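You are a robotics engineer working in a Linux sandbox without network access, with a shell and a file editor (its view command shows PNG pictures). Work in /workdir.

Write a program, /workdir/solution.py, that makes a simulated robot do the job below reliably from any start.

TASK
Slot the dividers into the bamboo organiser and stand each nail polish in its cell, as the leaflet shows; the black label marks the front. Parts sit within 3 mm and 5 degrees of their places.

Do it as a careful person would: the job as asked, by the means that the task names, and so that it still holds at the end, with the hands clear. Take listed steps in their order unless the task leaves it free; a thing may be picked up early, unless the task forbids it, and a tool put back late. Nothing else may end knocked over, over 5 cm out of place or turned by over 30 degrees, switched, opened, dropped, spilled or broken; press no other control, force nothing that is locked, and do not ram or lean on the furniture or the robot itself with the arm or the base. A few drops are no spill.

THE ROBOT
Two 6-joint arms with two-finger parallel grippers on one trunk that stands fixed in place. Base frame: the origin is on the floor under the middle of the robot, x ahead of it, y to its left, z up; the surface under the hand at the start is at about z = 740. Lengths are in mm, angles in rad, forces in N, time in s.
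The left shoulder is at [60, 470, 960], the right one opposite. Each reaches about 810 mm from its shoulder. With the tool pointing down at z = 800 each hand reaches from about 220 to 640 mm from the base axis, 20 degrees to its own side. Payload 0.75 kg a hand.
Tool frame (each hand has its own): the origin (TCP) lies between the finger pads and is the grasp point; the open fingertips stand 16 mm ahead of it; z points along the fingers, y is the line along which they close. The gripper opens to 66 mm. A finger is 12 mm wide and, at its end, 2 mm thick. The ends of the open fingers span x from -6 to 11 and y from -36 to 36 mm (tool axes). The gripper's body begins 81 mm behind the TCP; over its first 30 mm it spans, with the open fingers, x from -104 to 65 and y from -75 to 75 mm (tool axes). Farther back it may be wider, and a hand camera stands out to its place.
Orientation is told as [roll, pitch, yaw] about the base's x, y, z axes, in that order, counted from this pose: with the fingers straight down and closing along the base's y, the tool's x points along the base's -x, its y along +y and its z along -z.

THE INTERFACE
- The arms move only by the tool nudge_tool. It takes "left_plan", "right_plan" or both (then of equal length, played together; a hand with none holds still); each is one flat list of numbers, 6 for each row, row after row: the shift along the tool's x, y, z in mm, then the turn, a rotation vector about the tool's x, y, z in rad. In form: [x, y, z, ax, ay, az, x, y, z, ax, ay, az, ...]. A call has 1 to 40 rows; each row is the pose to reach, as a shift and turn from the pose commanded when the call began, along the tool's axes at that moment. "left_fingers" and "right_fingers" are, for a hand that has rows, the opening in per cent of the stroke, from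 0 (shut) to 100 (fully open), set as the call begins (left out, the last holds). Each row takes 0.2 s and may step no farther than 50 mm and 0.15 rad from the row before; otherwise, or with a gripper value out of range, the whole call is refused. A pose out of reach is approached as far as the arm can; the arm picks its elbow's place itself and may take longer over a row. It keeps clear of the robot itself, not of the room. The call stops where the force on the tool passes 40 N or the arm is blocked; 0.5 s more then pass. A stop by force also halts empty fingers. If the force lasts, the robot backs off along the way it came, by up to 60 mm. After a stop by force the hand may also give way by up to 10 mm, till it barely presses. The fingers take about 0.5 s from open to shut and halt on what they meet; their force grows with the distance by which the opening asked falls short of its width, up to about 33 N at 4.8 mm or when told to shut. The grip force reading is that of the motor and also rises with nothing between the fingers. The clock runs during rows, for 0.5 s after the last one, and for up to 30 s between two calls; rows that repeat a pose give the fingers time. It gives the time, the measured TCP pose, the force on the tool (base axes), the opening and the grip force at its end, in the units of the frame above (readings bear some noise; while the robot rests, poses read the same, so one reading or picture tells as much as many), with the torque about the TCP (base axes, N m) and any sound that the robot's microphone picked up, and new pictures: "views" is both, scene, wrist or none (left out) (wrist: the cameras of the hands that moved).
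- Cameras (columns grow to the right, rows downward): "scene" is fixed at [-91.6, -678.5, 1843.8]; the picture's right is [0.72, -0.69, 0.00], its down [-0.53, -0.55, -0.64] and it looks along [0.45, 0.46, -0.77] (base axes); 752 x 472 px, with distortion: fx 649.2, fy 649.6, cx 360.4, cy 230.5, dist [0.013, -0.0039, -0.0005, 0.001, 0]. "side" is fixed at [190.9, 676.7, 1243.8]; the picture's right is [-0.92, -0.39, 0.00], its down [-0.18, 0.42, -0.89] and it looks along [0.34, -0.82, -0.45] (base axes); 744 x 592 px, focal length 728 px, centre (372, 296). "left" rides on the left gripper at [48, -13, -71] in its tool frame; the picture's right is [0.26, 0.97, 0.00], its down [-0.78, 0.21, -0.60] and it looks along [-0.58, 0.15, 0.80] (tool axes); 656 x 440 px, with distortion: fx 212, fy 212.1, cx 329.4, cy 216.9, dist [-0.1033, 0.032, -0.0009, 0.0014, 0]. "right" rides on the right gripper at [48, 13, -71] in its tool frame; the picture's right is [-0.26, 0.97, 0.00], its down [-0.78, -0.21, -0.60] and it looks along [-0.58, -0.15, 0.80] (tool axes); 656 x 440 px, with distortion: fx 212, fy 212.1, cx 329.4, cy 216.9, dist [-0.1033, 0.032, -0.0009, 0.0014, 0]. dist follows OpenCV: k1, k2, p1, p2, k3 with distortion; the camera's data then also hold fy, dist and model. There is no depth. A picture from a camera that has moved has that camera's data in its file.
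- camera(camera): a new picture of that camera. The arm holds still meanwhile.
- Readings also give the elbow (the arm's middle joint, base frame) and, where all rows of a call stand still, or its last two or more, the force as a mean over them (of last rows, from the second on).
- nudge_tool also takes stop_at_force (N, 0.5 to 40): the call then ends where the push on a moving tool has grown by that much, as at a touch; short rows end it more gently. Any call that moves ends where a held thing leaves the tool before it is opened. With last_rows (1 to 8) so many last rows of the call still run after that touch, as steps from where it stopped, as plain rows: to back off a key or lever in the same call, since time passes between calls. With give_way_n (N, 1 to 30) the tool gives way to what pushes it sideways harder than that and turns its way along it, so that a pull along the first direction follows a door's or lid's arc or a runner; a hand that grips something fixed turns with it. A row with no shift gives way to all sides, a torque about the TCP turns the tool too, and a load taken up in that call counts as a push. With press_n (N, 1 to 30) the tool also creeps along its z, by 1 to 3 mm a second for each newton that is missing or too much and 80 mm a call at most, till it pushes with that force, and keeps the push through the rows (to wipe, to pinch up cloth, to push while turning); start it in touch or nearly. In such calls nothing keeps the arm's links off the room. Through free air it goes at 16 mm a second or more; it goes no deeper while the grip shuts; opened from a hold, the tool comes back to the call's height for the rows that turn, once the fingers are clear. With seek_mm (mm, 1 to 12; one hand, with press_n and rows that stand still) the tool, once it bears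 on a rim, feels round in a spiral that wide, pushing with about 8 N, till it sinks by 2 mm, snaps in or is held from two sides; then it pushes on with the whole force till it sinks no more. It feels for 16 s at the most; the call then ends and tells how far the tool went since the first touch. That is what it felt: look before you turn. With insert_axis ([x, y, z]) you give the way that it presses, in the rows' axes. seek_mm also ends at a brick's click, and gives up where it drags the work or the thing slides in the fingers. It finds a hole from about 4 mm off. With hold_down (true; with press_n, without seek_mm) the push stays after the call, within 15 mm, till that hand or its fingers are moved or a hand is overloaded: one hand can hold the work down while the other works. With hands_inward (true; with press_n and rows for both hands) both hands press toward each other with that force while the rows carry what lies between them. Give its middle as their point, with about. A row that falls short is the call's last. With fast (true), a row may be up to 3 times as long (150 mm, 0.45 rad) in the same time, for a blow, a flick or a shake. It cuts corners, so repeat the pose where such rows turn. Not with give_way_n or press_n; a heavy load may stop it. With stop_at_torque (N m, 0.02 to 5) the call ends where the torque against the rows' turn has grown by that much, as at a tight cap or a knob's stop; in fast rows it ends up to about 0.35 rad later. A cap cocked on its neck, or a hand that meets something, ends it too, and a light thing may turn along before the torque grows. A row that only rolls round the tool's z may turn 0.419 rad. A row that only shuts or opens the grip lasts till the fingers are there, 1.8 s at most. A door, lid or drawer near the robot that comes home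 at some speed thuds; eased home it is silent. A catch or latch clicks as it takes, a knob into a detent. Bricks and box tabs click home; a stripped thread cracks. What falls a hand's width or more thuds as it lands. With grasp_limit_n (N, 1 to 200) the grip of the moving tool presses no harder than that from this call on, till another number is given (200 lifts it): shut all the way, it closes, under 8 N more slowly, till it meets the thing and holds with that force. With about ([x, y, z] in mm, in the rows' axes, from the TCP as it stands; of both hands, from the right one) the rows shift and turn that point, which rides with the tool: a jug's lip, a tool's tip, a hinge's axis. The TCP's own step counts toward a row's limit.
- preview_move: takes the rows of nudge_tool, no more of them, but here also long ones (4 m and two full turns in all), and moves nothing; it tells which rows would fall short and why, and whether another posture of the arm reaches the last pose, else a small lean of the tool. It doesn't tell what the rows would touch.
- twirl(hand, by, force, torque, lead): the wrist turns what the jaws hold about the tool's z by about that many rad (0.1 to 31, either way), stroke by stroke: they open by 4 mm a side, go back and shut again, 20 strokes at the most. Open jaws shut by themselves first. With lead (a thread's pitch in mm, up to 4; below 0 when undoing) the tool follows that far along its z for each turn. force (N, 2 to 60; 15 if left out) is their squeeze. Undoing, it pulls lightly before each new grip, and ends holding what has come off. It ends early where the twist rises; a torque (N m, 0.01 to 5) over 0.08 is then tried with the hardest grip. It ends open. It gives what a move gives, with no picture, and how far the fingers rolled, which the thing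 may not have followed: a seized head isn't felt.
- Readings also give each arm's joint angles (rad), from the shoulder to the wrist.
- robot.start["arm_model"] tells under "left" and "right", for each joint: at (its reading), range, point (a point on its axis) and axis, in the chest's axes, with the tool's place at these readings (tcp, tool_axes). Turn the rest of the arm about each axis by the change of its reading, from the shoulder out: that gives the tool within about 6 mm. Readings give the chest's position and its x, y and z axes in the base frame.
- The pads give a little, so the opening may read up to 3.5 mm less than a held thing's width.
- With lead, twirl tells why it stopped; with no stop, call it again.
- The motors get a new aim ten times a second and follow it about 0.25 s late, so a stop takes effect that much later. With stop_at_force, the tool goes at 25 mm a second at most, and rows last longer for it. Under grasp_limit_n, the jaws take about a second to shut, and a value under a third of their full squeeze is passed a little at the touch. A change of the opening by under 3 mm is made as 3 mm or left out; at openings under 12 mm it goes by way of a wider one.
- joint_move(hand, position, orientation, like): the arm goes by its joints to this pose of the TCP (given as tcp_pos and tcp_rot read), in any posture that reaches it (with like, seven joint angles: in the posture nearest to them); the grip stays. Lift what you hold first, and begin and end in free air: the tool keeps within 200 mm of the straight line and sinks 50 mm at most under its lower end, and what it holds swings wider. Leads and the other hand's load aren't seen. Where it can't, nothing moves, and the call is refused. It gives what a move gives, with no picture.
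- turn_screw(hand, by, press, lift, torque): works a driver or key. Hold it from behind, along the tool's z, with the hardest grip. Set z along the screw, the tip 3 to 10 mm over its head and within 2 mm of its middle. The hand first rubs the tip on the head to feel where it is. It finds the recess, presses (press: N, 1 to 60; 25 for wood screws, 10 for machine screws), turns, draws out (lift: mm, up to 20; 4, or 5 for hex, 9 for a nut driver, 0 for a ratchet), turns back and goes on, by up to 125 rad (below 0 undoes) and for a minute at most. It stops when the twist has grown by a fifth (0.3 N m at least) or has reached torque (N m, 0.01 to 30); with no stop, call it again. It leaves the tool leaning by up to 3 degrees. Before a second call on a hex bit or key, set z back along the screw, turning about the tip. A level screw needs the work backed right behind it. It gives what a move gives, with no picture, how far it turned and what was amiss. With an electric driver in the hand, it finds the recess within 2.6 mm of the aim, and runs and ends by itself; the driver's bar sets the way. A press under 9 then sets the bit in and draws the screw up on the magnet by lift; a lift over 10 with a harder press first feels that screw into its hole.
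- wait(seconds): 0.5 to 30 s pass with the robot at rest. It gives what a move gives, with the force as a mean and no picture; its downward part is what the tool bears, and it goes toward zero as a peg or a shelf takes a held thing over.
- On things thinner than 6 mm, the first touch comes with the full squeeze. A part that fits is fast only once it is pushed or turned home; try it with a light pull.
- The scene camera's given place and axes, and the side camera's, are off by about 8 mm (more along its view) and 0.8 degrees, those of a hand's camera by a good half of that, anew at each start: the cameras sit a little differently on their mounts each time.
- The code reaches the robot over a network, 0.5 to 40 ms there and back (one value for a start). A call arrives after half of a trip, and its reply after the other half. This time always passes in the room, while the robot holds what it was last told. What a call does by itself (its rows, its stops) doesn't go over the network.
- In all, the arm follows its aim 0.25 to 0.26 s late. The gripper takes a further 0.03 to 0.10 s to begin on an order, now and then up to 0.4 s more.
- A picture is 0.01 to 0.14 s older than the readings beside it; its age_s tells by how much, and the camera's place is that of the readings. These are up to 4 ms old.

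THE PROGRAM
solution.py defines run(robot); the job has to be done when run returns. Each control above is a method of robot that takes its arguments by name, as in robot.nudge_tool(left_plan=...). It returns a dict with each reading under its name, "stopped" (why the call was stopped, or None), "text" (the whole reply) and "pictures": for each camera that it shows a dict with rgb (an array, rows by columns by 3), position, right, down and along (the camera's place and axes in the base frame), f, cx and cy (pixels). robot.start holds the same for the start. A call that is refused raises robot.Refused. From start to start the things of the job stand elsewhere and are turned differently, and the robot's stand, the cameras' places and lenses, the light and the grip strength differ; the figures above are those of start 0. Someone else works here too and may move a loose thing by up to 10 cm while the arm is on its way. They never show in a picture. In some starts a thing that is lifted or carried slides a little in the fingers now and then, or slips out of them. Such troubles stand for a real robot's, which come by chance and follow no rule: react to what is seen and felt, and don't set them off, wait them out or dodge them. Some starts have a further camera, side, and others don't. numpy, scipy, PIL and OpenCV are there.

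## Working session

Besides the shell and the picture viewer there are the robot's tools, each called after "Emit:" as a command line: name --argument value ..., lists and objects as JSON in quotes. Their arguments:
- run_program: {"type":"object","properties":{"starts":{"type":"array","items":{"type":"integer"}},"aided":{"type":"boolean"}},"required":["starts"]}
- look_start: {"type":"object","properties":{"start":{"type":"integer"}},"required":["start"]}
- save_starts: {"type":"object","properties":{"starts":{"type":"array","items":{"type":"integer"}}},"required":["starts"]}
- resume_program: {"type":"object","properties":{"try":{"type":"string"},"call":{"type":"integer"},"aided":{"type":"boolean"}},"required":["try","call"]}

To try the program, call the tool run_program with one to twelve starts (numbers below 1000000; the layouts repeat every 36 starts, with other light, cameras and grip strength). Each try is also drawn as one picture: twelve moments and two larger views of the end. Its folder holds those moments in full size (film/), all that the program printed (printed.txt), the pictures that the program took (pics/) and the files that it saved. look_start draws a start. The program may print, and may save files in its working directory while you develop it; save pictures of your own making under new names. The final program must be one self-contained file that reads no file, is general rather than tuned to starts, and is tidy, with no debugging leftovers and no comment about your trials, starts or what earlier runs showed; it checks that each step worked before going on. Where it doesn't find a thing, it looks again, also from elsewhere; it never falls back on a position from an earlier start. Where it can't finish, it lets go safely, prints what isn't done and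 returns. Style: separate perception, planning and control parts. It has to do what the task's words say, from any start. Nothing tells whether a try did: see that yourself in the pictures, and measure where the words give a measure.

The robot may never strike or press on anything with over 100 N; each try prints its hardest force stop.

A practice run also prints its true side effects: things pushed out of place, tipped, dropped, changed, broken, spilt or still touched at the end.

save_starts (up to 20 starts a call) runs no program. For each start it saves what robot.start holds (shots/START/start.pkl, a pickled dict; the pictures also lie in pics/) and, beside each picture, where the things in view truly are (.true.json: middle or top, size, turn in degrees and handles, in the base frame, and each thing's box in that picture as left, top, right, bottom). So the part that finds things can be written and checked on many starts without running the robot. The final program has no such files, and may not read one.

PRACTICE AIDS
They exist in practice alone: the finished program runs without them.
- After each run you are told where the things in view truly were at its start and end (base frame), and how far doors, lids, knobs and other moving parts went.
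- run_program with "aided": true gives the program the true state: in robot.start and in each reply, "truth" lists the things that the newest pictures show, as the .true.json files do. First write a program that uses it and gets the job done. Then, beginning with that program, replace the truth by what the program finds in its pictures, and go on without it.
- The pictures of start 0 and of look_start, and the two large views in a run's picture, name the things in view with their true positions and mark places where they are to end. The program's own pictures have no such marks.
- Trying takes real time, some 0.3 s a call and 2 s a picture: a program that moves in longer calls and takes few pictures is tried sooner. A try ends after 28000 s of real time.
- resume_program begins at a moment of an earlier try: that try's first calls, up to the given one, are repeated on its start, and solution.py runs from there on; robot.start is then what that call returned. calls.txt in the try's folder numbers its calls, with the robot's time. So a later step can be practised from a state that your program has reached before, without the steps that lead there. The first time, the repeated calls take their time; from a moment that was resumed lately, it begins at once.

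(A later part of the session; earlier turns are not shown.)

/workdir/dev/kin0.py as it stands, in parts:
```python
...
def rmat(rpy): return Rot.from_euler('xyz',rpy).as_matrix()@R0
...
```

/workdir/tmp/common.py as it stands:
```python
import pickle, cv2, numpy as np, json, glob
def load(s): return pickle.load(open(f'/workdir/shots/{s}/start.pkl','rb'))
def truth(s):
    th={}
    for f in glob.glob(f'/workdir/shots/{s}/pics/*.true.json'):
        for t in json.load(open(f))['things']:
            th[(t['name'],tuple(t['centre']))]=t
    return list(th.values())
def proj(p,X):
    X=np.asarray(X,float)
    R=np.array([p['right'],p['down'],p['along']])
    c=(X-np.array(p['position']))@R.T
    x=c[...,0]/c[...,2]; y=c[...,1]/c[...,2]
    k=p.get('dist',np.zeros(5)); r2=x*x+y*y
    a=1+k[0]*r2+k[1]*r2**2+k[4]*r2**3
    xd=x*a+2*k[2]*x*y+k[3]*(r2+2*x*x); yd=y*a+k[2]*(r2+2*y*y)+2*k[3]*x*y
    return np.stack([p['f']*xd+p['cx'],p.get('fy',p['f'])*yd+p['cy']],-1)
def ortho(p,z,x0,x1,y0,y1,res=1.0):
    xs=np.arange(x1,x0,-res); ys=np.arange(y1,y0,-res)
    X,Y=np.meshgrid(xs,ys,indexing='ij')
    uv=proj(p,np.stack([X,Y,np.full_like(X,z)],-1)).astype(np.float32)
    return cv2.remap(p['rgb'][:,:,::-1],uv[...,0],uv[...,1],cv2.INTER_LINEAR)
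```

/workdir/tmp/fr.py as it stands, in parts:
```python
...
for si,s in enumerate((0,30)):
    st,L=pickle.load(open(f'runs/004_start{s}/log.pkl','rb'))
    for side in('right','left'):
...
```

View /workdir/tmp/a.png

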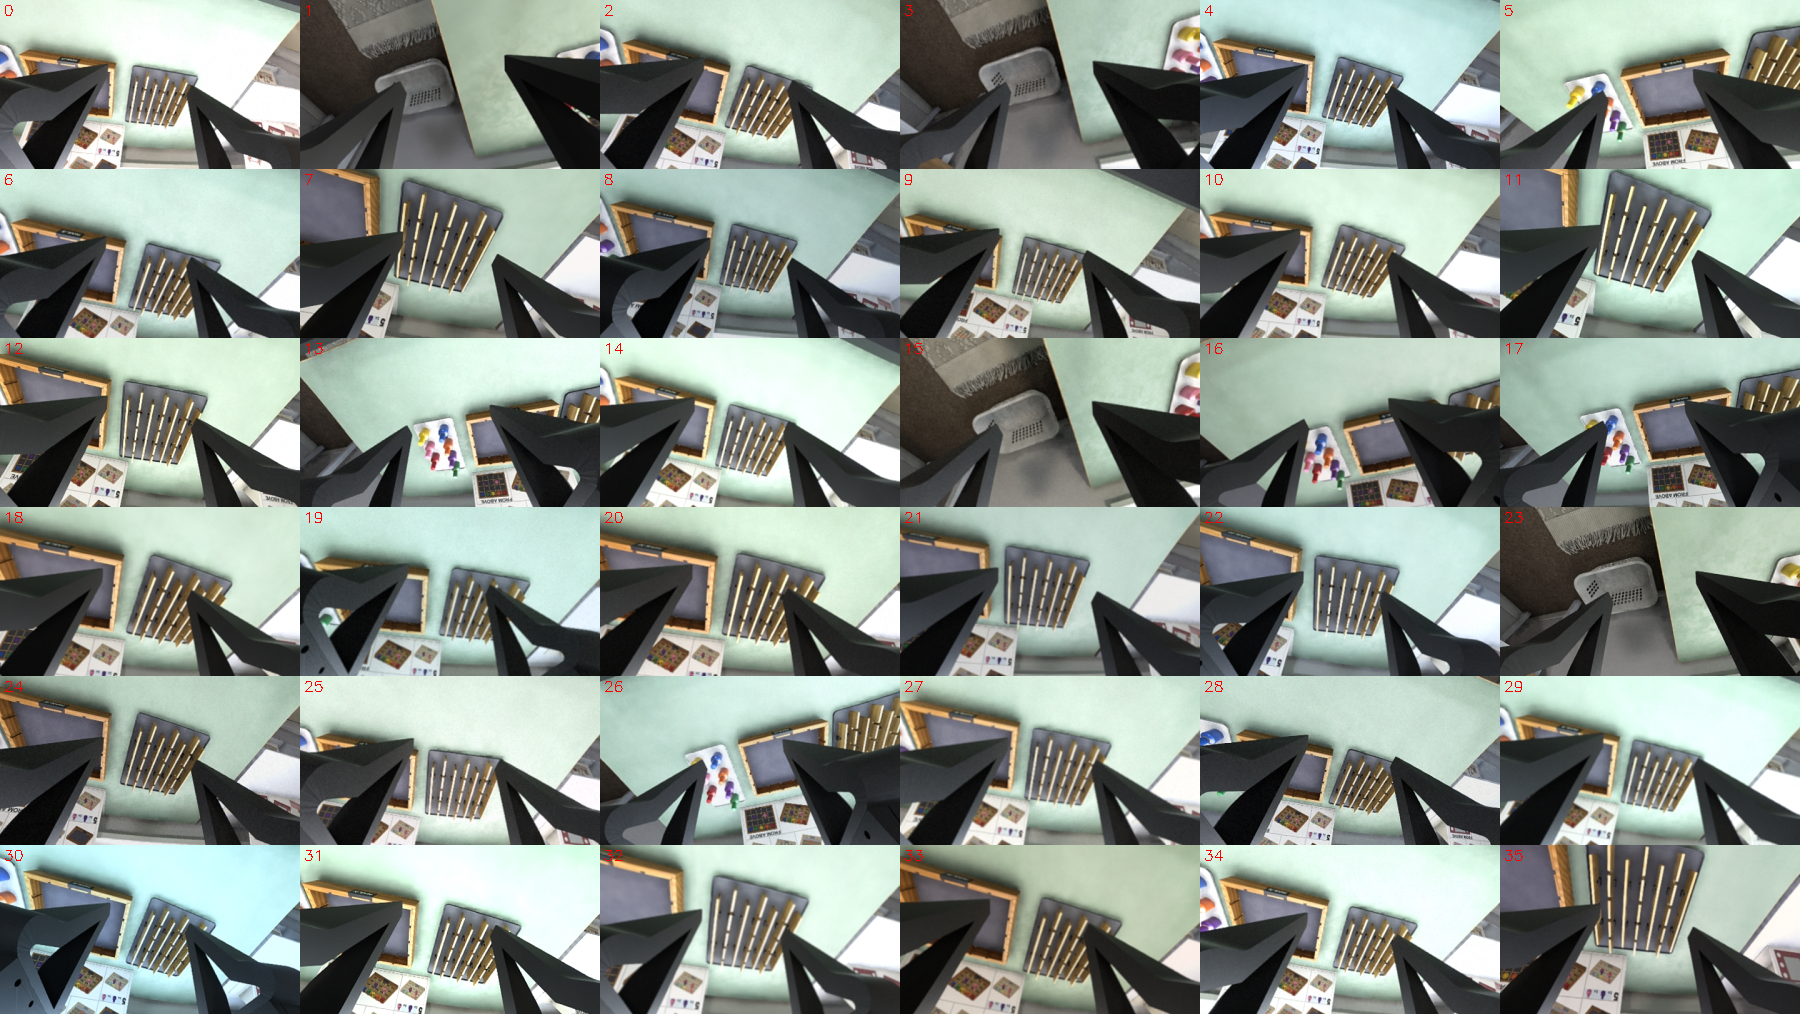

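```bash
cd /workdir; cat > tmp/fing.py <<'EOF'
import sys; sys.path.insert(0,'dev')
from kin0 import *
import cv2
ims=[]
st,L=pickle.load(open(f'runs/004_start0/log.pkl','rb'))
for side in('right','left'):
    by={}
    for sd,p,R,o in L:
        if sd==side and o['pictures']:
            w=o[side+'_gripper_width']; by.setdefault(round(w/4),[]).append((w,o['pictures'][side]['rgb']))
    print(side,[[w for w,_ in v] for k,v in sorted(by.items())])
    row=[]
    for k,v in sorted(by.items()):
        a=np.mean([(i/255.)**.6 for _,i in v],0)*255
        row.append(a[60:,:,::-1].astype(np.uint8))
    ims.append(np.hstack([row[0],row[-2],row[-1]]))
cv2.imwrite('tmp/a.png',np.vstack(ims))
p=st['pictures']['right']; R=rmat(st['right_tcp_rot'])
for s in ('left','right'):
    p=st['pictures'][s]; R=rmat(st[s+'_tcp_rot'])
    print(R.T@(p['position']-st[s+'_tcp_pos']), (np.array([p['right'],p['down'],p['along']])@R).round(4))
EOF
python3 tmp/fing.py
```

```text
right [[0.0, 0.0, 0.0, 0.0, 0.0], [5.9, 5.9, 5.9], [26.0, 26.0, 26.0, 26.0, 26.0, 26.0, 26.0, 26.0, 26.0], [66.0, 66.0, 66.0, 66.0, 66.0]]
left [[0.0, 0.0, 0.0, 0.0, 0.0, 0.0, 0.0, 0.0], [5.9, 5.9], [7.5], [26.0, 26.0], [26.6], [65.8, 66.0, 66.0, 66.0, 66.0, 66.0, 66.0, 65.6]]
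[ 47.59374201 -13.05459663 -70.53030007] [[ 0.2559  0.9668 -0.    ]
 [-0.7765  0.2056 -0.5957]
 [-0.5759  0.1524  0.8032]]
[ 48.12767355  13.54037747 -72.79460981] [[-2.555e-01  9.668e-01  6.000e-04]
 [-7.764e-01 -2.048e-01 -5.962e-01]
 [-5.762e-01 -1.527e-01  8.029e-01]]
```

View /workdir/tmp/a.png

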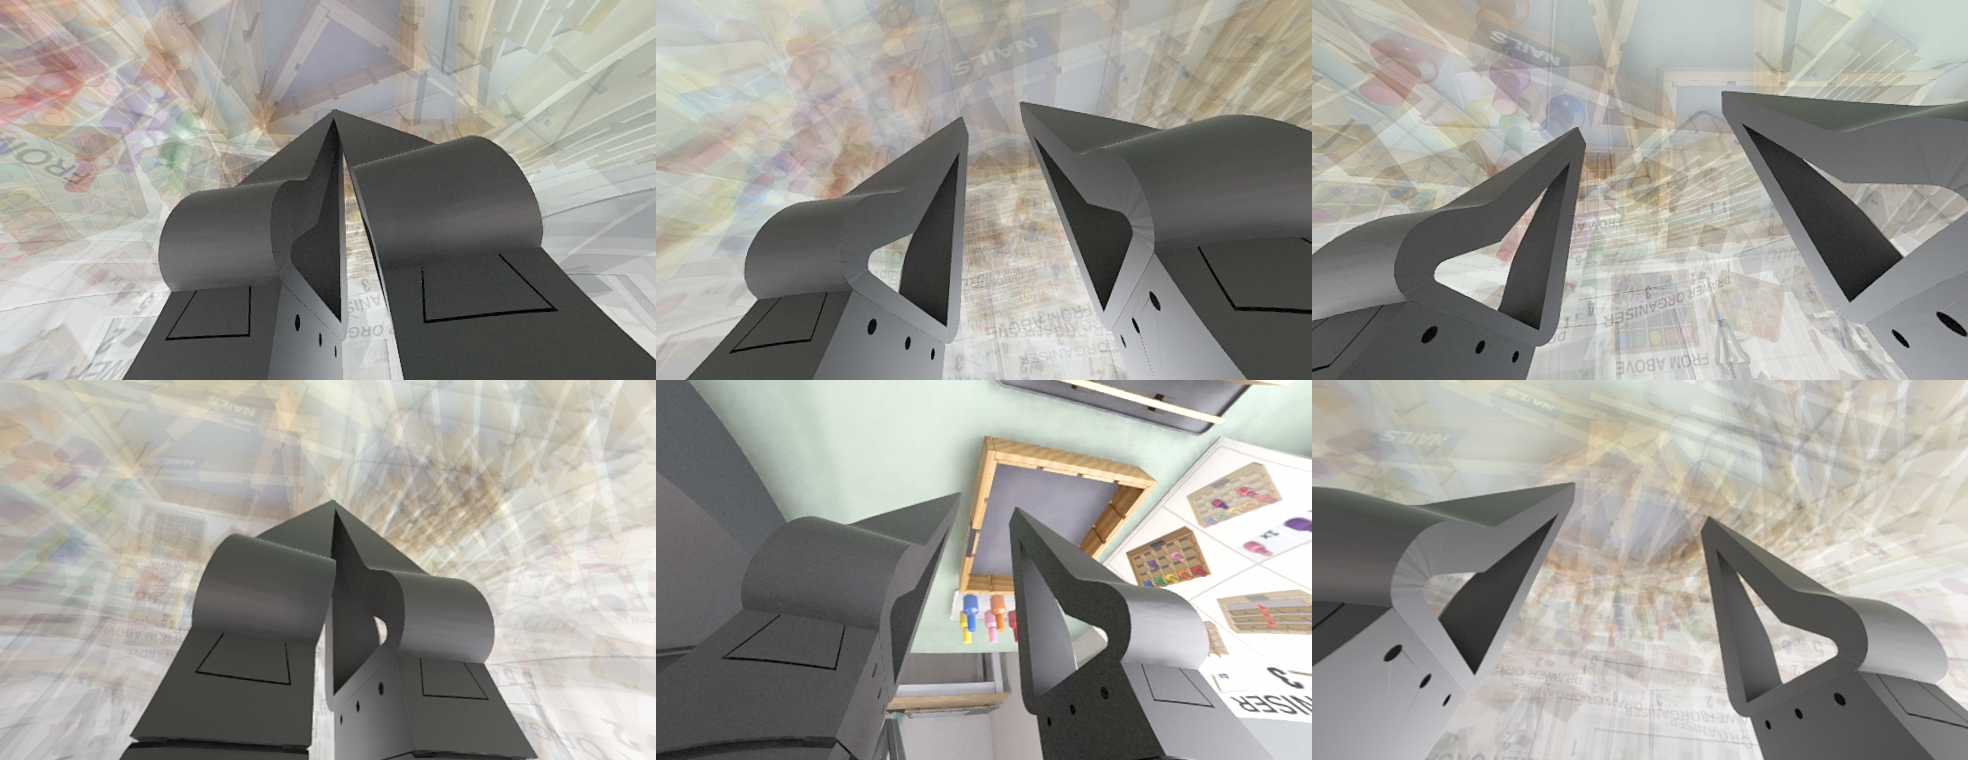

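```bash
cd /workdir; cat > tmp/fing2.py <<'EOF'
import sys; sys.path.insert(0,'dev'); sys.path.insert(0,'tmp')
from kin0 import *
from common import proj
import cv2
st,L=pickle.load(open(f'runs/004_start0/log.pkl','rb'))
side='right'
by={}
for sd,p,R,o in L:
    if sd==side and o['pictures']:
        w=o[side+'_gripper_width']; by.setdefault(w,[]).append(o['pictures'][side]['rgb'])
p=dict(st['pictures'][side]); R=rmat(st[side+'_tcp_rot'])
C=R.T@(p['position']-st[side+'_tcp_pos'])
for k in('right','down','along'): p[k]=R.T@p[k]
p['position']=np.zeros(3)
# rows: angle in the xz plane from +z toward -x ; columns: y / radial distance
ang=np.radians(np.arange(18,80,0.125)); t=np.arange(-1.5,1.1,0.002)
A,T=np.meshgrid(ang,t,indexing='ij')
uv=proj(p,np.stack([-np.sin(A),T,np.cos(A)],-1)).astype(np.float32)
out=[]
for w in (0.0,26.0,66.0):
    m=np.mean([(i/255.)**.6 for i in by[w]],0).astype(np.float32)*255
    im=cv2.remap(m,uv[...,0],uv[...,1],cv2.INTER_CUBIC)[:,:,::-1].clip(0,255).astype(np.uint8).copy()
    for x in range(0,im.shape[1],100): cv2.line(im,(x,0),(x,8),(0,0,255)); cv2.putText(im,str(x),(x,20),0,0.4,(0,0,255))
    for y in range(0,im.shape[0],50): cv2.line(im,(0,y),(8,y),(0,0,255)); cv2.putText(im,str(y),(10,y),0,0.4,(0,0,255))
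    out.append(im)
    g=cv2.remap(m,uv[...,0],uv[...,1],cv2.INTER_CUBIC).mean(2)
    np.save(f'tmp/rect{int(w)}.npy',g)
cv2.imwrite('tmp/a.png',np.vstack(out)); print(C)
EOF
python3 tmp/fing2.py
```

```text
[ 48.12767355  13.54037747 -72.79460981]
```

View /workdir/tmp/a.png

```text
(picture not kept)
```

```bash
cd /workdir
mkdir -p src; cat > dev/core.py <<'EOF'
import cv2
import numpy as np
from scipy.spatial.transform import Rotation

X, Y, Z = np.eye(3)

def unit(v):
    v = np.asarray(v, float)
    return v / np.maximum(np.linalg.norm(v, axis=-1, keepdims=True), 1e-9)

def pose(position=(0, 0, 0), rotation=None):
    result = np.eye(4)
    result[:3, 3] = position
    if rotation is not None:
        result[:3, :3] = rotation
    return result

def turn(axis, angle):
    return Rotation.from_rotvec(np.asarray(axis, float) * angle).as_matrix()

def inverse(a):
    return pose(-a[:3, :3].T @ a[:3, 3], a[:3, :3].T)

def apply(a, points):
    return np.asarray(points, float) @ a[:3, :3].T + a[:3, 3]

def twist_pose(twist):
    return pose(twist[:3], Rotation.from_rotvec(twist[3:]).as_matrix())

def pose_twist(a):
    return np.r_[a[:3, 3], Rotation.from_matrix(a[:3, :3]).as_rotvec()]

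def freedom(frame, shift, rotation):
    """Twists (columns) for one sigma of shift along and turn about the axes of a frame."""
    axes, origin = frame[:3, :3], frame[:3, 3]
    shift, rotation = np.broadcast_to(shift, 3), np.radians(np.broadcast_to(rotation, 3))
    columns = [np.r_[axes[:, i] * shift[i], 0, 0, 0] for i in range(3) if shift[i]]
    columns += [np.r_[np.cross(origin, axes[:, i]), axes[:, i]] * rotation[i] for i in range(3) if rotation[i]]
    return np.array(columns).T

TOP, OUTLINE, BORDER, DARK = range(4)

class Shape:
    def __init__(self):
        self.boxes, self.rows = [], []
        self.tags = []
    def box(self, low, high):
        self.boxes.append(np.sort([low, high], axis=0))
    def edge(self, a, b, face, other, kind, tag=''):
        a, b = np.array(a, float), np.array(b, float)
        length = np.linalg.norm(b - a)
        if length < 1.5: return
        count = max(1, int(length - 1))
        along = (b - a) / length
        for s in (np.arange(count) - (count - 1) / 2) + length / 2:
            self.rows.append(np.r_[a + along * s, along, face, other, kind])
            self.tags.append(tag)
    def done(self):
        rows = np.array(self.rows)
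        self.points, self.along, self.face, self.other = (rows[:, i:i + 3] for i in (0, 3, 6, 9))
        self.kind = rows[:, 12].astype(int)
        self.boxes = np.array(self.boxes, float).reshape(-1, 2, 3)
        self.tags = np.array(self.tags)
        return self
    def hides(self, eye, points):
        if not len(self.boxes): return np.zeros(len(points), bool)
        ray = points - eye
        ray[np.abs(ray) < 1e-9] = 1e-9
        t = (self.boxes[None] - eye) / ray[:, None, None, :]
        enter, leave = t.min(2).max(2), t.max(2).min(2)
        return ((enter < leave) & (enter < 1) & (leave > 0)).any(1)

def segments(low, high, centres, width):
    ends = [low] + [c + s * width / 2 for c in centres for s in (-1, 1)] + [high]
    return list(zip(ends[::2], ends[1::2]))

PITCH = 51.0
def organiser_shape(half=(111.5,137.), wall=8., rib=4., top=46., rib_top=46., floor=6., groove=6.5):
    shape = Shape()
    for axis in (0, 1):
        n, t = np.eye(3)[axis], np.eye(3)[1 - axis]
        out, span = half[axis], half[1 - axis]
        slots = (np.arange(4 - axis) - (3 - axis) / 2) * PITCH
        for sign in (-1, 1):
            m = n * sign
            shape.box(m * out - t * span, m * (out - wall) + t * span + Z * top)
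            shape.edge(m * out - t * span + Z * top, m * out + t * span + Z * top, Z, m, TOP,'outer%d'%axis)
            shape.edge(m * out - t * span, m * out + t * span, m, -Z, OUTLINE,'foot%d'%axis)
            inner = out - wall - rib
            parts = segments(-(span - wall - rib), span - wall - rib, slots, groove)
            for i, (a, b) in enumerate(parts):
                shape.box(m * inner + t * a, m * (out - wall) + t * b + Z * rib_top)
                shape.edge(m * inner + t * a + Z * rib_top, m * inner + t * b + Z * rib_top, Z, -m, TOP,'inner%d'%axis)
                shape.edge(m * inner + t * a + Z * floor, m * inner + t * b + Z * floor, -m, -Z, BORDER,'floor%d'%axis)
                for end, way, used in ((a, -1, i > 0), (b, 1, i < len(parts) - 1)):
                    if used:
                        shape.edge(m * inner + t * end + Z * rib_top, m * (out - wall) + t * end + Z * rib_top, Z, t * way, TOP,'groove%d'%axis)
    return shape.done()

FINGER_PARTS = [np.array(p, float) for p in (
    [(10, 0, 15), (0, 0, 15), (10, 2, 15), (24, 20, -42), (24, 3, -42), (-22, 5, -53), (-22, 20, -53)],
    [(31, 3, -51), (31, 26, -51), (24, 22, -42), (32, 27, -59), (28, 27, -67), (-22, 5, -53), (-22, 5, -68), (22, 3, -70), (22, 30, -70)])]

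class View:
    def __init__(self, picture):
        self.rgb = picture['rgb'].astype(np.float32)
        self.focal = np.array([picture['f'], picture.get('fy', picture['f'])])
        self.centre = np.array([picture['cx'], picture['cy']])
        self.dist = np.array(picture.get('dist', np.zeros(5)), float)
        axes = np.array([picture['right'], picture['down'], picture['along']]).T
        self.told = pose(picture['position'], Rotation.from_matrix(axes).as_matrix())
        self.free = np.zeros(self.rgb.shape[:2], np.uint8)
        self.free[3:-3, 3:-3] = 1
    def project(self, points):
        depth = np.maximum(points[..., 2], 1e-3)
        x, y = np.clip(points[..., 0] / depth, -20, 20), np.clip(points[..., 1] / depth, -20, 20)
        k1, k2, p1, p2, k3 = self.dist
        r2 = x * x + y * y
        s = np.minimum(r2, 6.0)
        gain = 1 + s * (k1 + s * (k2 + s * k3))
        return np.stack([x * gain + 2 * p1 * x * y + p2 * (r2 + 2 * x * x),
                         y * gain + p1 * (r2 + 2 * y * y) + 2 * p2 * x * y], -1) * self.focal + self.centre
    def sample(self, pixels, image=None):
        pixels = pixels.astype(np.float32)
        return cv2.remap(self.rgb if image is None else image, pixels[..., 0], pixels[..., 1], cv2.INTER_LINEAR, borderMode=cv2.BORDER_REPLICATE)
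    def is_free(self, pixels):
        height, width = self.free.shape
        u = np.clip(np.round(pixels[..., 0]), 0, width - 1).astype(int)
        v = np.clip(np.round(pixels[..., 1]), 0, height - 1).astype(int)
        return self.free[v, u] > 0
    def mask_fingers(self, tool, opening, margin=6):
        mask = np.zeros_like(self.free)
        for sign in (-1, 1):
            for part in FINGER_PARTS:
                corners = apply(tool, (part + Y * opening / 2) * (1, sign, 1))
                mix = np.linspace(0, 1, 7)[:, None, None, None]
                points = (corners[:, None] * mix + corners[None] * (1 - mix)).reshape(-1, 3)
                pixels = np.clip(self.project(points[points[:, 2] > 3]), -3000, 3000)
                cv2.fillConvexPoly(mask, cv2.convexHull(pixels.astype(np.int32)), 1)
        self.free[cv2.dilate(mask, np.ones((2 * margin + 1,) * 2, np.uint8)) > 0] = 0

class Samples:
    """The visible edge points of a shape at a pose, and what the picture shows across them."""
    STEP = 0.5
    def __init__(self, view, shape, place, others, reach, spacing=3.0):
        eye = inverse(place)[:3, 3]
        to_eye = unit(eye - shape.points)
        facing, other_facing = (to_eye * shape.face).sum(1), (to_eye * shape.other).sum(1)
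        kind = shape.kind
        keep = (facing > 0.03) & ((kind != OUTLINE) | (other_facing < 0.02)) | (kind == DARK)
        points = apply(place, shape.points)
        pixels = view.project(points)
        keep &= (points[:, 2] > 8) & view.is_free(pixels)
        index = np.flatnonzero(keep)
        tangent = view.project(apply(place, shape.points[index] + 0.2 * shape.along[index])) - pixels[index]
        travelled = np.cumsum(np.linalg.norm(tangent, axis=1) * 5 / spacing).astype(int)
        chosen = np.diff(travelled, prepend=-1) > 0
        index, tangent = index[chosen], unit(tangent[chosen])
        lifted = shape.points[index] + 0.3 * shape.face[index] + 0.3 * shape.other[index] * (kind[index] != BORDER)[:, None]
        seen = ~shape.hides(eye, lifted)
        for other, other_place in others:
            relative = inverse(other_place) @ place
            seen &= ~other.hides(apply(relative, eye), apply(relative, lifted))
        index, tangent = index[seen], tangent[seen]
        self.index, self.points, self.pixels = index, points[index], pixels[index]
        self.count = len(index)
        if not self.count: return
        normal = tangent[:, ::-1] * (1, -1)
        inward = view.project(apply(place, shape.points[index] - 0.2 * shape.other[index])) - self.pixels
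        self.normal = normal = normal * np.where((normal * inward).sum(1) < 0, -1, 1)[:, None]
        slope = np.stack([((view.project(self.points + 0.01 * a) - self.pixels) * normal).sum(1) * 100 for a in (X, Y, Z)], 1)
        self.jacobian = np.hstack([slope, np.cross(self.points, slope)])
        steps = int(reach / self.STEP) + 1
        self.offsets = np.arange(-steps, steps + 1) * self.STEP
        line = self.pixels[:, None] + normal[:, None] * (np.arange(-steps - 2, steps + 3) * self.STEP)[None, :, None]
        colour = sum(view.sample(line + tangent[:, None] * s) for s in (-1.2, 0, 1.2)) / 3
        light = np.log(colour[..., :2].mean(2) + 20)
        warm = np.log((colour[..., 0] + 20) / (colour[..., 2] + 20))
        d_light, d_warm = light[:, 4:] - light[:, :-4], warm[:, 4:] - warm[:, :-4]
        kind = kind[index][:, None]
        plain = (kind == TOP) & (other_facing[index] > 0.05)[:, None]
        lighter = np.maximum(np.where(kind == DARK, -d_light, d_light), 0) * np.where((kind == TOP) | (kind == DARK), 1, 0)
        warmer = np.maximum(d_warm, 0) * np.where(plain | (kind == DARK), 0, 1.3)
        contrast = np.hypot(lighter, warmer)
        self.usable = view.is_free(line[:, 2:-2])
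        self.response = np.where(self.usable, contrast ** 2 / (contrast ** 2 + 0.15 ** 2), 0.3)
        step = np.linalg.norm(colour[:, 3:-1] - colour[:, 1:-3] + 0.5 * (colour[:, 4:] - colour[:, :-4]), axis=2)
        self.sharpness = step * (contrast > 0.05) * self.usable
    def peaks(self):
        s = self.sharpness
        is_peak = (s[:, 1:-1] >= s[:, :-2]) & (s[:, 1:-1] > s[:, 2:]) & (s[:, :-2] > 0) & (s[:, 2:] > 0)
        merit = is_peak * self.response[:, 1:-1] * s[:, 1:-1] ** 0.5 * np.exp(-0.5 * (self.offsets[1:-1] / self.offsets[-1] * 1.5) ** 2)
        k = merit.argmax(1) + 1
        row = np.arange(self.count)
        a, b, c = s[row, k - 1], s[row, k], s[row, k + 1]
        found = merit[row, k - 1] > 0
        fine = np.where(found, 0.5 * (a - c) / np.minimum(a - 2 * b + c, -1e-6), 0)
        return self.offsets[k] + fine * self.STEP, self.response[row, k] * found

class Fit:
    pass

def search(view, shape, place, basis, others, rng):
    """Coarse stage: the pose within the prior whose edges respond best."""
    probe = Samples(view, shape, place, others, 1, 6.0)
    if probe.count < 8: return place
    reach = float(np.clip(2.5 * np.percentile(np.linalg.norm(probe.jacobian @ basis, axis=1), 80), 3, 70))
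    samples = Samples(view, shape, place, others, reach, 5.0)
    effect = samples.jacobian @ basis / samples.STEP
    middle, rows = len(samples.offsets) // 2, np.arange(samples.count)
    size = basis.shape[1]
    curvature, axes = np.linalg.eigh(effect.T @ effect / samples.count * samples.STEP ** 2)
    cloud = rng.standard_normal((1500, size))
    blur = reach / 7
    while True:
        smooth = cv2.dilate(samples.response.astype(np.float32), np.ones((1, 2 * int(blur) + 1), np.uint8))
        smooth = cv2.GaussianBlur(smooth, (0, 1), max(blur / samples.STEP * 0.7, 0.5))
        smooth[:, [0, -1]] = 0.1
        for _ in range(2):
            columns = np.clip(np.rint(cloud @ effect.T).astype(int) + middle, 0, 2 * middle)
            score = smooth[rows, columns].mean(1) - 0.003 * (cloud ** 2).sum(1)
            best = cloud[np.argsort(-score)[:60]]
            spread = axes / np.sqrt(np.maximum(curvature, 0) / (0.5 * blur) ** 2 + 6)
            cloud = np.vstack([best, np.repeat(best, 9, 0) + rng.standard_normal((540, size)) @ spread.T])
        if blur < 1: return twist_pose(basis @ best[0]) @ place
        blur *= 0.65

def fit(view, shape, guess, basis, others=(), rounds=(1.0, 0.3), attached=()):
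    rng = np.random.default_rng(0)
    place = guess
    def around(): return list(others) + [(s, place @ p) for s, p in attached]
    for scale in rounds:
        place = search(view, shape, place, basis * scale, around(), rng)
    z = np.linalg.lstsq(basis * np.r_[1,1,1,150,150,150][:,None], pose_twist(place @ inverse(guess))* np.r_[1,1,1,150,150,150], rcond=None)[0]
    result = Fit()
    result.pose, result.share, result.count, result.covariance = place, 0.0, 0, basis @ basis.T
    for reach, tolerance in ((4, 2.0), (3, 1.2), (2, 0.8), (2, 0.6)):
        samples = Samples(view, shape, place, around(), reach)
        if samples.count < 8: return result
        offset, strength = samples.peaks()
        effect = samples.jacobian @ basis
        move = np.zeros(len(z))
        for _ in range(4):
            residual = offset - effect @ move
            weight = strength / (1 + (residual / tolerance) ** 2) ** 2 / 1.0 ** 2
            normal = effect.T @ (effect * weight[:, None]) + np.eye(len(z))
            move = np.linalg.solve(normal, effect.T @ (weight * offset) - z)
        z += move
        place = twist_pose(basis @ move) @ place
    residual = offset - effect @ move
    good = (strength > 0.3) & (np.abs(residual) < 1.0)
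    result.pose, result.count, result.share = place, int(good.sum()), float(good.mean())
    result.covariance = basis @ np.linalg.inv(normal) @ basis.T
    result.samples, result.residual, result.good, result.z, result.weight = samples, residual, good, z, weight
    return result

def draw(view, fits, scale=1):
    im = view.rgb[:, :, ::-1].astype(np.uint8).copy()
    cs,_=cv2.findContours(1-view.free,cv2.RETR_LIST,cv2.CHAIN_APPROX_NONE); cv2.drawContours(im,cs,-1,(255,0,255),1)
    im = cv2.resize(im, None, fx=scale, fy=scale, interpolation=cv2.INTER_CUBIC)
    for f in fits:
        if not hasattr(f,'samples'): continue
        for p, g in zip(f.samples.pixels, f.good):
            cv2.circle(im, tuple(int(round(16*v)) for v in (p + 0.5) * scale - 0.5), 12 if scale<2 else 18, (255, 0, 0) if g else (0, 0, 255), -1, cv2.LINE_AA, 4)
    return im
EOF
cat > tmp/t1.py <<'EOF'
import sys,time; sys.path.insert(0,'dev')
from core import *
import pickle
from kin0 import rmat
np.set_printoptions(precision=1,suppress=True,linewidth=200)
ORG=organiser_shape()
res=[]
for s,oy in ((0,-140),(30,60),(4,-40),(11,10)):
    st,L=pickle.load(open(f'runs/004_start{s}/log.pkl','rb'))
    W=pose((540,oy,740)); ims=[]
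    for i,(side,p,R,o) in enumerate(L):
        if not o['pictures']: continue
        v=View(o['pictures'][side]); tool=pose(o[side+'_tcp_pos'],rmat(o[side+'_tcp_rot']))
        tc=inverse(v.told)@tool
        v.mask_fingers(tc,o[side+'_gripper_width'],10)
        t=time.time()
        f=fit(v,ORG,inverse(v.told)@W,freedom(tc@pose((0,0,-60)),6,3),rounds=(1,0.5,0.2))
        cam=W@inverse(f.pose); tt=cam@tc
        e=np.r_[tt[:3,3]-tool[:3,3],np.degrees(pose_twist(tt@inverse(tool))[3:])]
        if s==0: print(s,side,i,'%.2f %d %.2fs'%(f.share,f.count,time.time()-t),e)
        res.append((s,i,side,f.share,f.count,f.pose))
        im=draw(v,[f]); cv2.putText(im,'%d %.2f'%(i,f.share),(5,20),0,0.7,(0,0,255),2); ims.append(cv2.resize(im,None,fx=.6,fy=.6,interpolation=cv2.INTER_AREA))
    print(s,np.round([r[3]*100 for r in res if r[0]==s]))
    if s==0: cv2.imwrite('tmp/a.png',np.vstack([np.hstack(ims[::2][i:i+5]) for i in range(0,20,5)]))
pickle.dump(res,open('tmp/fits.pkl','wb'))
EOF
python3 tmp/t1.py
```

```text
0 right 2 0.93 390 0.08s [ 3.5 -0.6  0.5  2.2  2.7 -0.6]
0 right 3 0.97 370 0.07s [ 5.3 -8.   1.5  1.7  1.3 -1.1]
0 right 5 0.73 227 0.06s [ 8.7 -3.1  1.6  1.8  1.8 -0.6]
0 right 7 0.83 345 0.08s [ 3.3 -2.8 -0.7  2.4  1.4 -0. ]
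0 right 8 0.90 474 0.09s [ 1.7 -9.2 -1.3  1.8  2.1  0.7]
0 right 9 0.91 458 0.08s [ 3.  -4.6  0.3  2.9  1.2 -0.7]
0 right 10 0.95 370 0.07s [ 6.3 -5.6  3.5  2.5  0.9 -0.4]
0 right 11 0.94 563 0.12s [ 1.2 -8.6  0.3  1.3  1.4 -1.1]
0 right 13 0.92 472 0.09s [ 4.9 -2.2  1.1  2.6  1.3 -0.1]
0 right 16 0.80 454 0.10s [ 6.4 -8.   1.1  1.1  2.5 -1. ]
0 right 18 0.90 561 0.11s [ 0.7 -8.4 -1.8  0.6  2.  -0.9]
0 right 19 0.93 476 0.10s [ 2.5 -0.9 -0.4  2.7  1.8  0.6]
0 right 21 0.94 311 0.06s [ 1.4 -7.2 -0.4  1.8  1.4 -0.4]
0 right 23 0.96 392 0.07s [ 3.6 -1.3 -1.2  2.7  2.8 -0. ]
0 right 25 0.93 495 0.11s [ 1.2 -9.2 -0.7  2.3  1.4  0. ]
0 right 27 0.87 493 0.10s [  0.6 -13.5  -3.1   1.1   1.9  -0.9]
0 right 28 0.91 543 0.12s [ 4.7  0.3  1.2  2.3  2.2 -0.4]
0 right 29 0.96 344 0.07s [ 3.7 -5.7  1.8  3.1  0.7 -0.1]
0 right 30 0.90 355 0.07s [  3.2 -10.2  -1.9   1.5   1.4  -0.8]
0 right 31 0.98 490 0.09s [ 2.1 -9.6 -2.8  1.5  1.7  0.1]
0 right 33 0.87 546 0.12s [  1.2 -16.9  -1.1   0.7   1.6  -1.4]
0 right 35 0.94 460 0.09s [ 5.9 -6.   1.8  2.7  0.8 -0.4]
0 left 71 0.96 308 0.06s [-1.9  3.5 -1.9  4.9 -2.8 -4.1]
0 left 72 0.97 378 0.07s [-1.6  0.9  5.3  3.6 -1.9 -3.8]
0 left 73 0.91 468 0.10s [-3.4  0.3  4.   4.  -1.9 -4. ]
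0 left 74 0.00 0 0.00s [ 0.  0.  0. -0. -0. -0.]
0 left 75 0.95 289 0.05s [-1.8  2.1  1.7  3.8 -2.5 -4.2]
0 left 76 0.95 318 0.06s [ 0.1  6.1  0.5  4.1 -2.3 -4.5]
0 left 78 0.90 63 0.02s [-2.5  4.8 -3.1  2.4 -1.4 -5.9]
0 left 81 0.94 324 0.06s [-5.8  3.3  0.   4.4 -2.6 -4.9]
0 left 83 0.97 645 0.12s [-4.5 -1.3  6.1  4.7 -2.3 -4.2]
0 left 85 0.89 386 0.08s [-7.4 -1.2  5.1  4.1 -2.2 -5. ]
0 left 87 0.99 109 0.03s [-0.8  3.2  0.9  4.2 -2.2 -3.7]
0 left 88 0.88 488 0.10s [-4.  -3.4  6.1  3.9 -2.8 -3.9]
0 left 89 0.97 364 0.08s [-1.9  4.1  0.8  3.9 -2.9 -3.6]
0 left 91 0.91 451 0.11s [-5.5 -1.3  8.3  4.8 -2.1 -3.7]
0 left 93 0.90 506 0.10s [-5.4  4.   8.8  3.2 -2.3 -3.2]
0 left 94 0.95 310 0.06s [-0.8  5.1  2.8  4.7 -2.2 -4. ]
0 left 95 0.98 295 0.06s [-2.6  3.7  2.   3.6 -2.9 -3.6]
0 left 96 0.99 358 0.07s [-3.3  3.   3.1  4.1 -2.4 -3.8]
0 left 98 0.95 402 0.08s [-3.9  3.9 -1.8  4.6 -2.7 -4.6]
0 left 100 0.93 366 0.07s [-4.8  2.3  4.8  4.8 -2.6 -3.2]
0 left 101 0.94 540 0.11s [-3.4 -2.3  5.8  3.9 -2.5 -3.3]
0 left 102 0.93 367 0.07s [ 1.1  4.8  2.8  4.2 -2.5 -4.1]
0 [93. 97. 73. 83. 90. 91. 95. 94. 92. 80. 90. 93. 94. 96. 93. 87. 91. 96. 90. 98. 87. 94. 96. 97. 91.  0. 95. 95. 90. 94. 97. 89. 99. 88. 97. 91. 90. 95. 98. 99. 95. 93. 94. 93.]
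30 [96. 95. 89. 97. 91. 94. 86. 98. 92. 76. 89. 86. 96. 93. 90. 98. 92. 95. 90. 96. 93. 97. 83. 89. 91. 95. 78. 93. 84. 88. 85. 81. 87. 91. 88. 76. 90. 80. 92. 87. 92. 78. 91. 83.]
4 [88. 84. 91. 93. 93. 96. 87. 85. 96. 86. 95. 93. 95. 93. 94. 98. 98. 96. 97. 94. 93. 92. 93. 98. 93. 88. 93. 96. 98. 95. 88. 91. 94. 94. 97. 89. 86. 96. 95. 96. 90. 92. 93. 95.]
11 [93. 97. 92. 91. 98. 97. 99. 96. 97. 94. 98. 86. 96. 89. 93. 98. 88. 93. 94. 79. 90. 91. 84. 97. 95. 95. 99. 74. 93. 96. 96. 98. 94. 96. 98. 97. 92. 71. 93. 94. 92. 95. 93. 77.]
```

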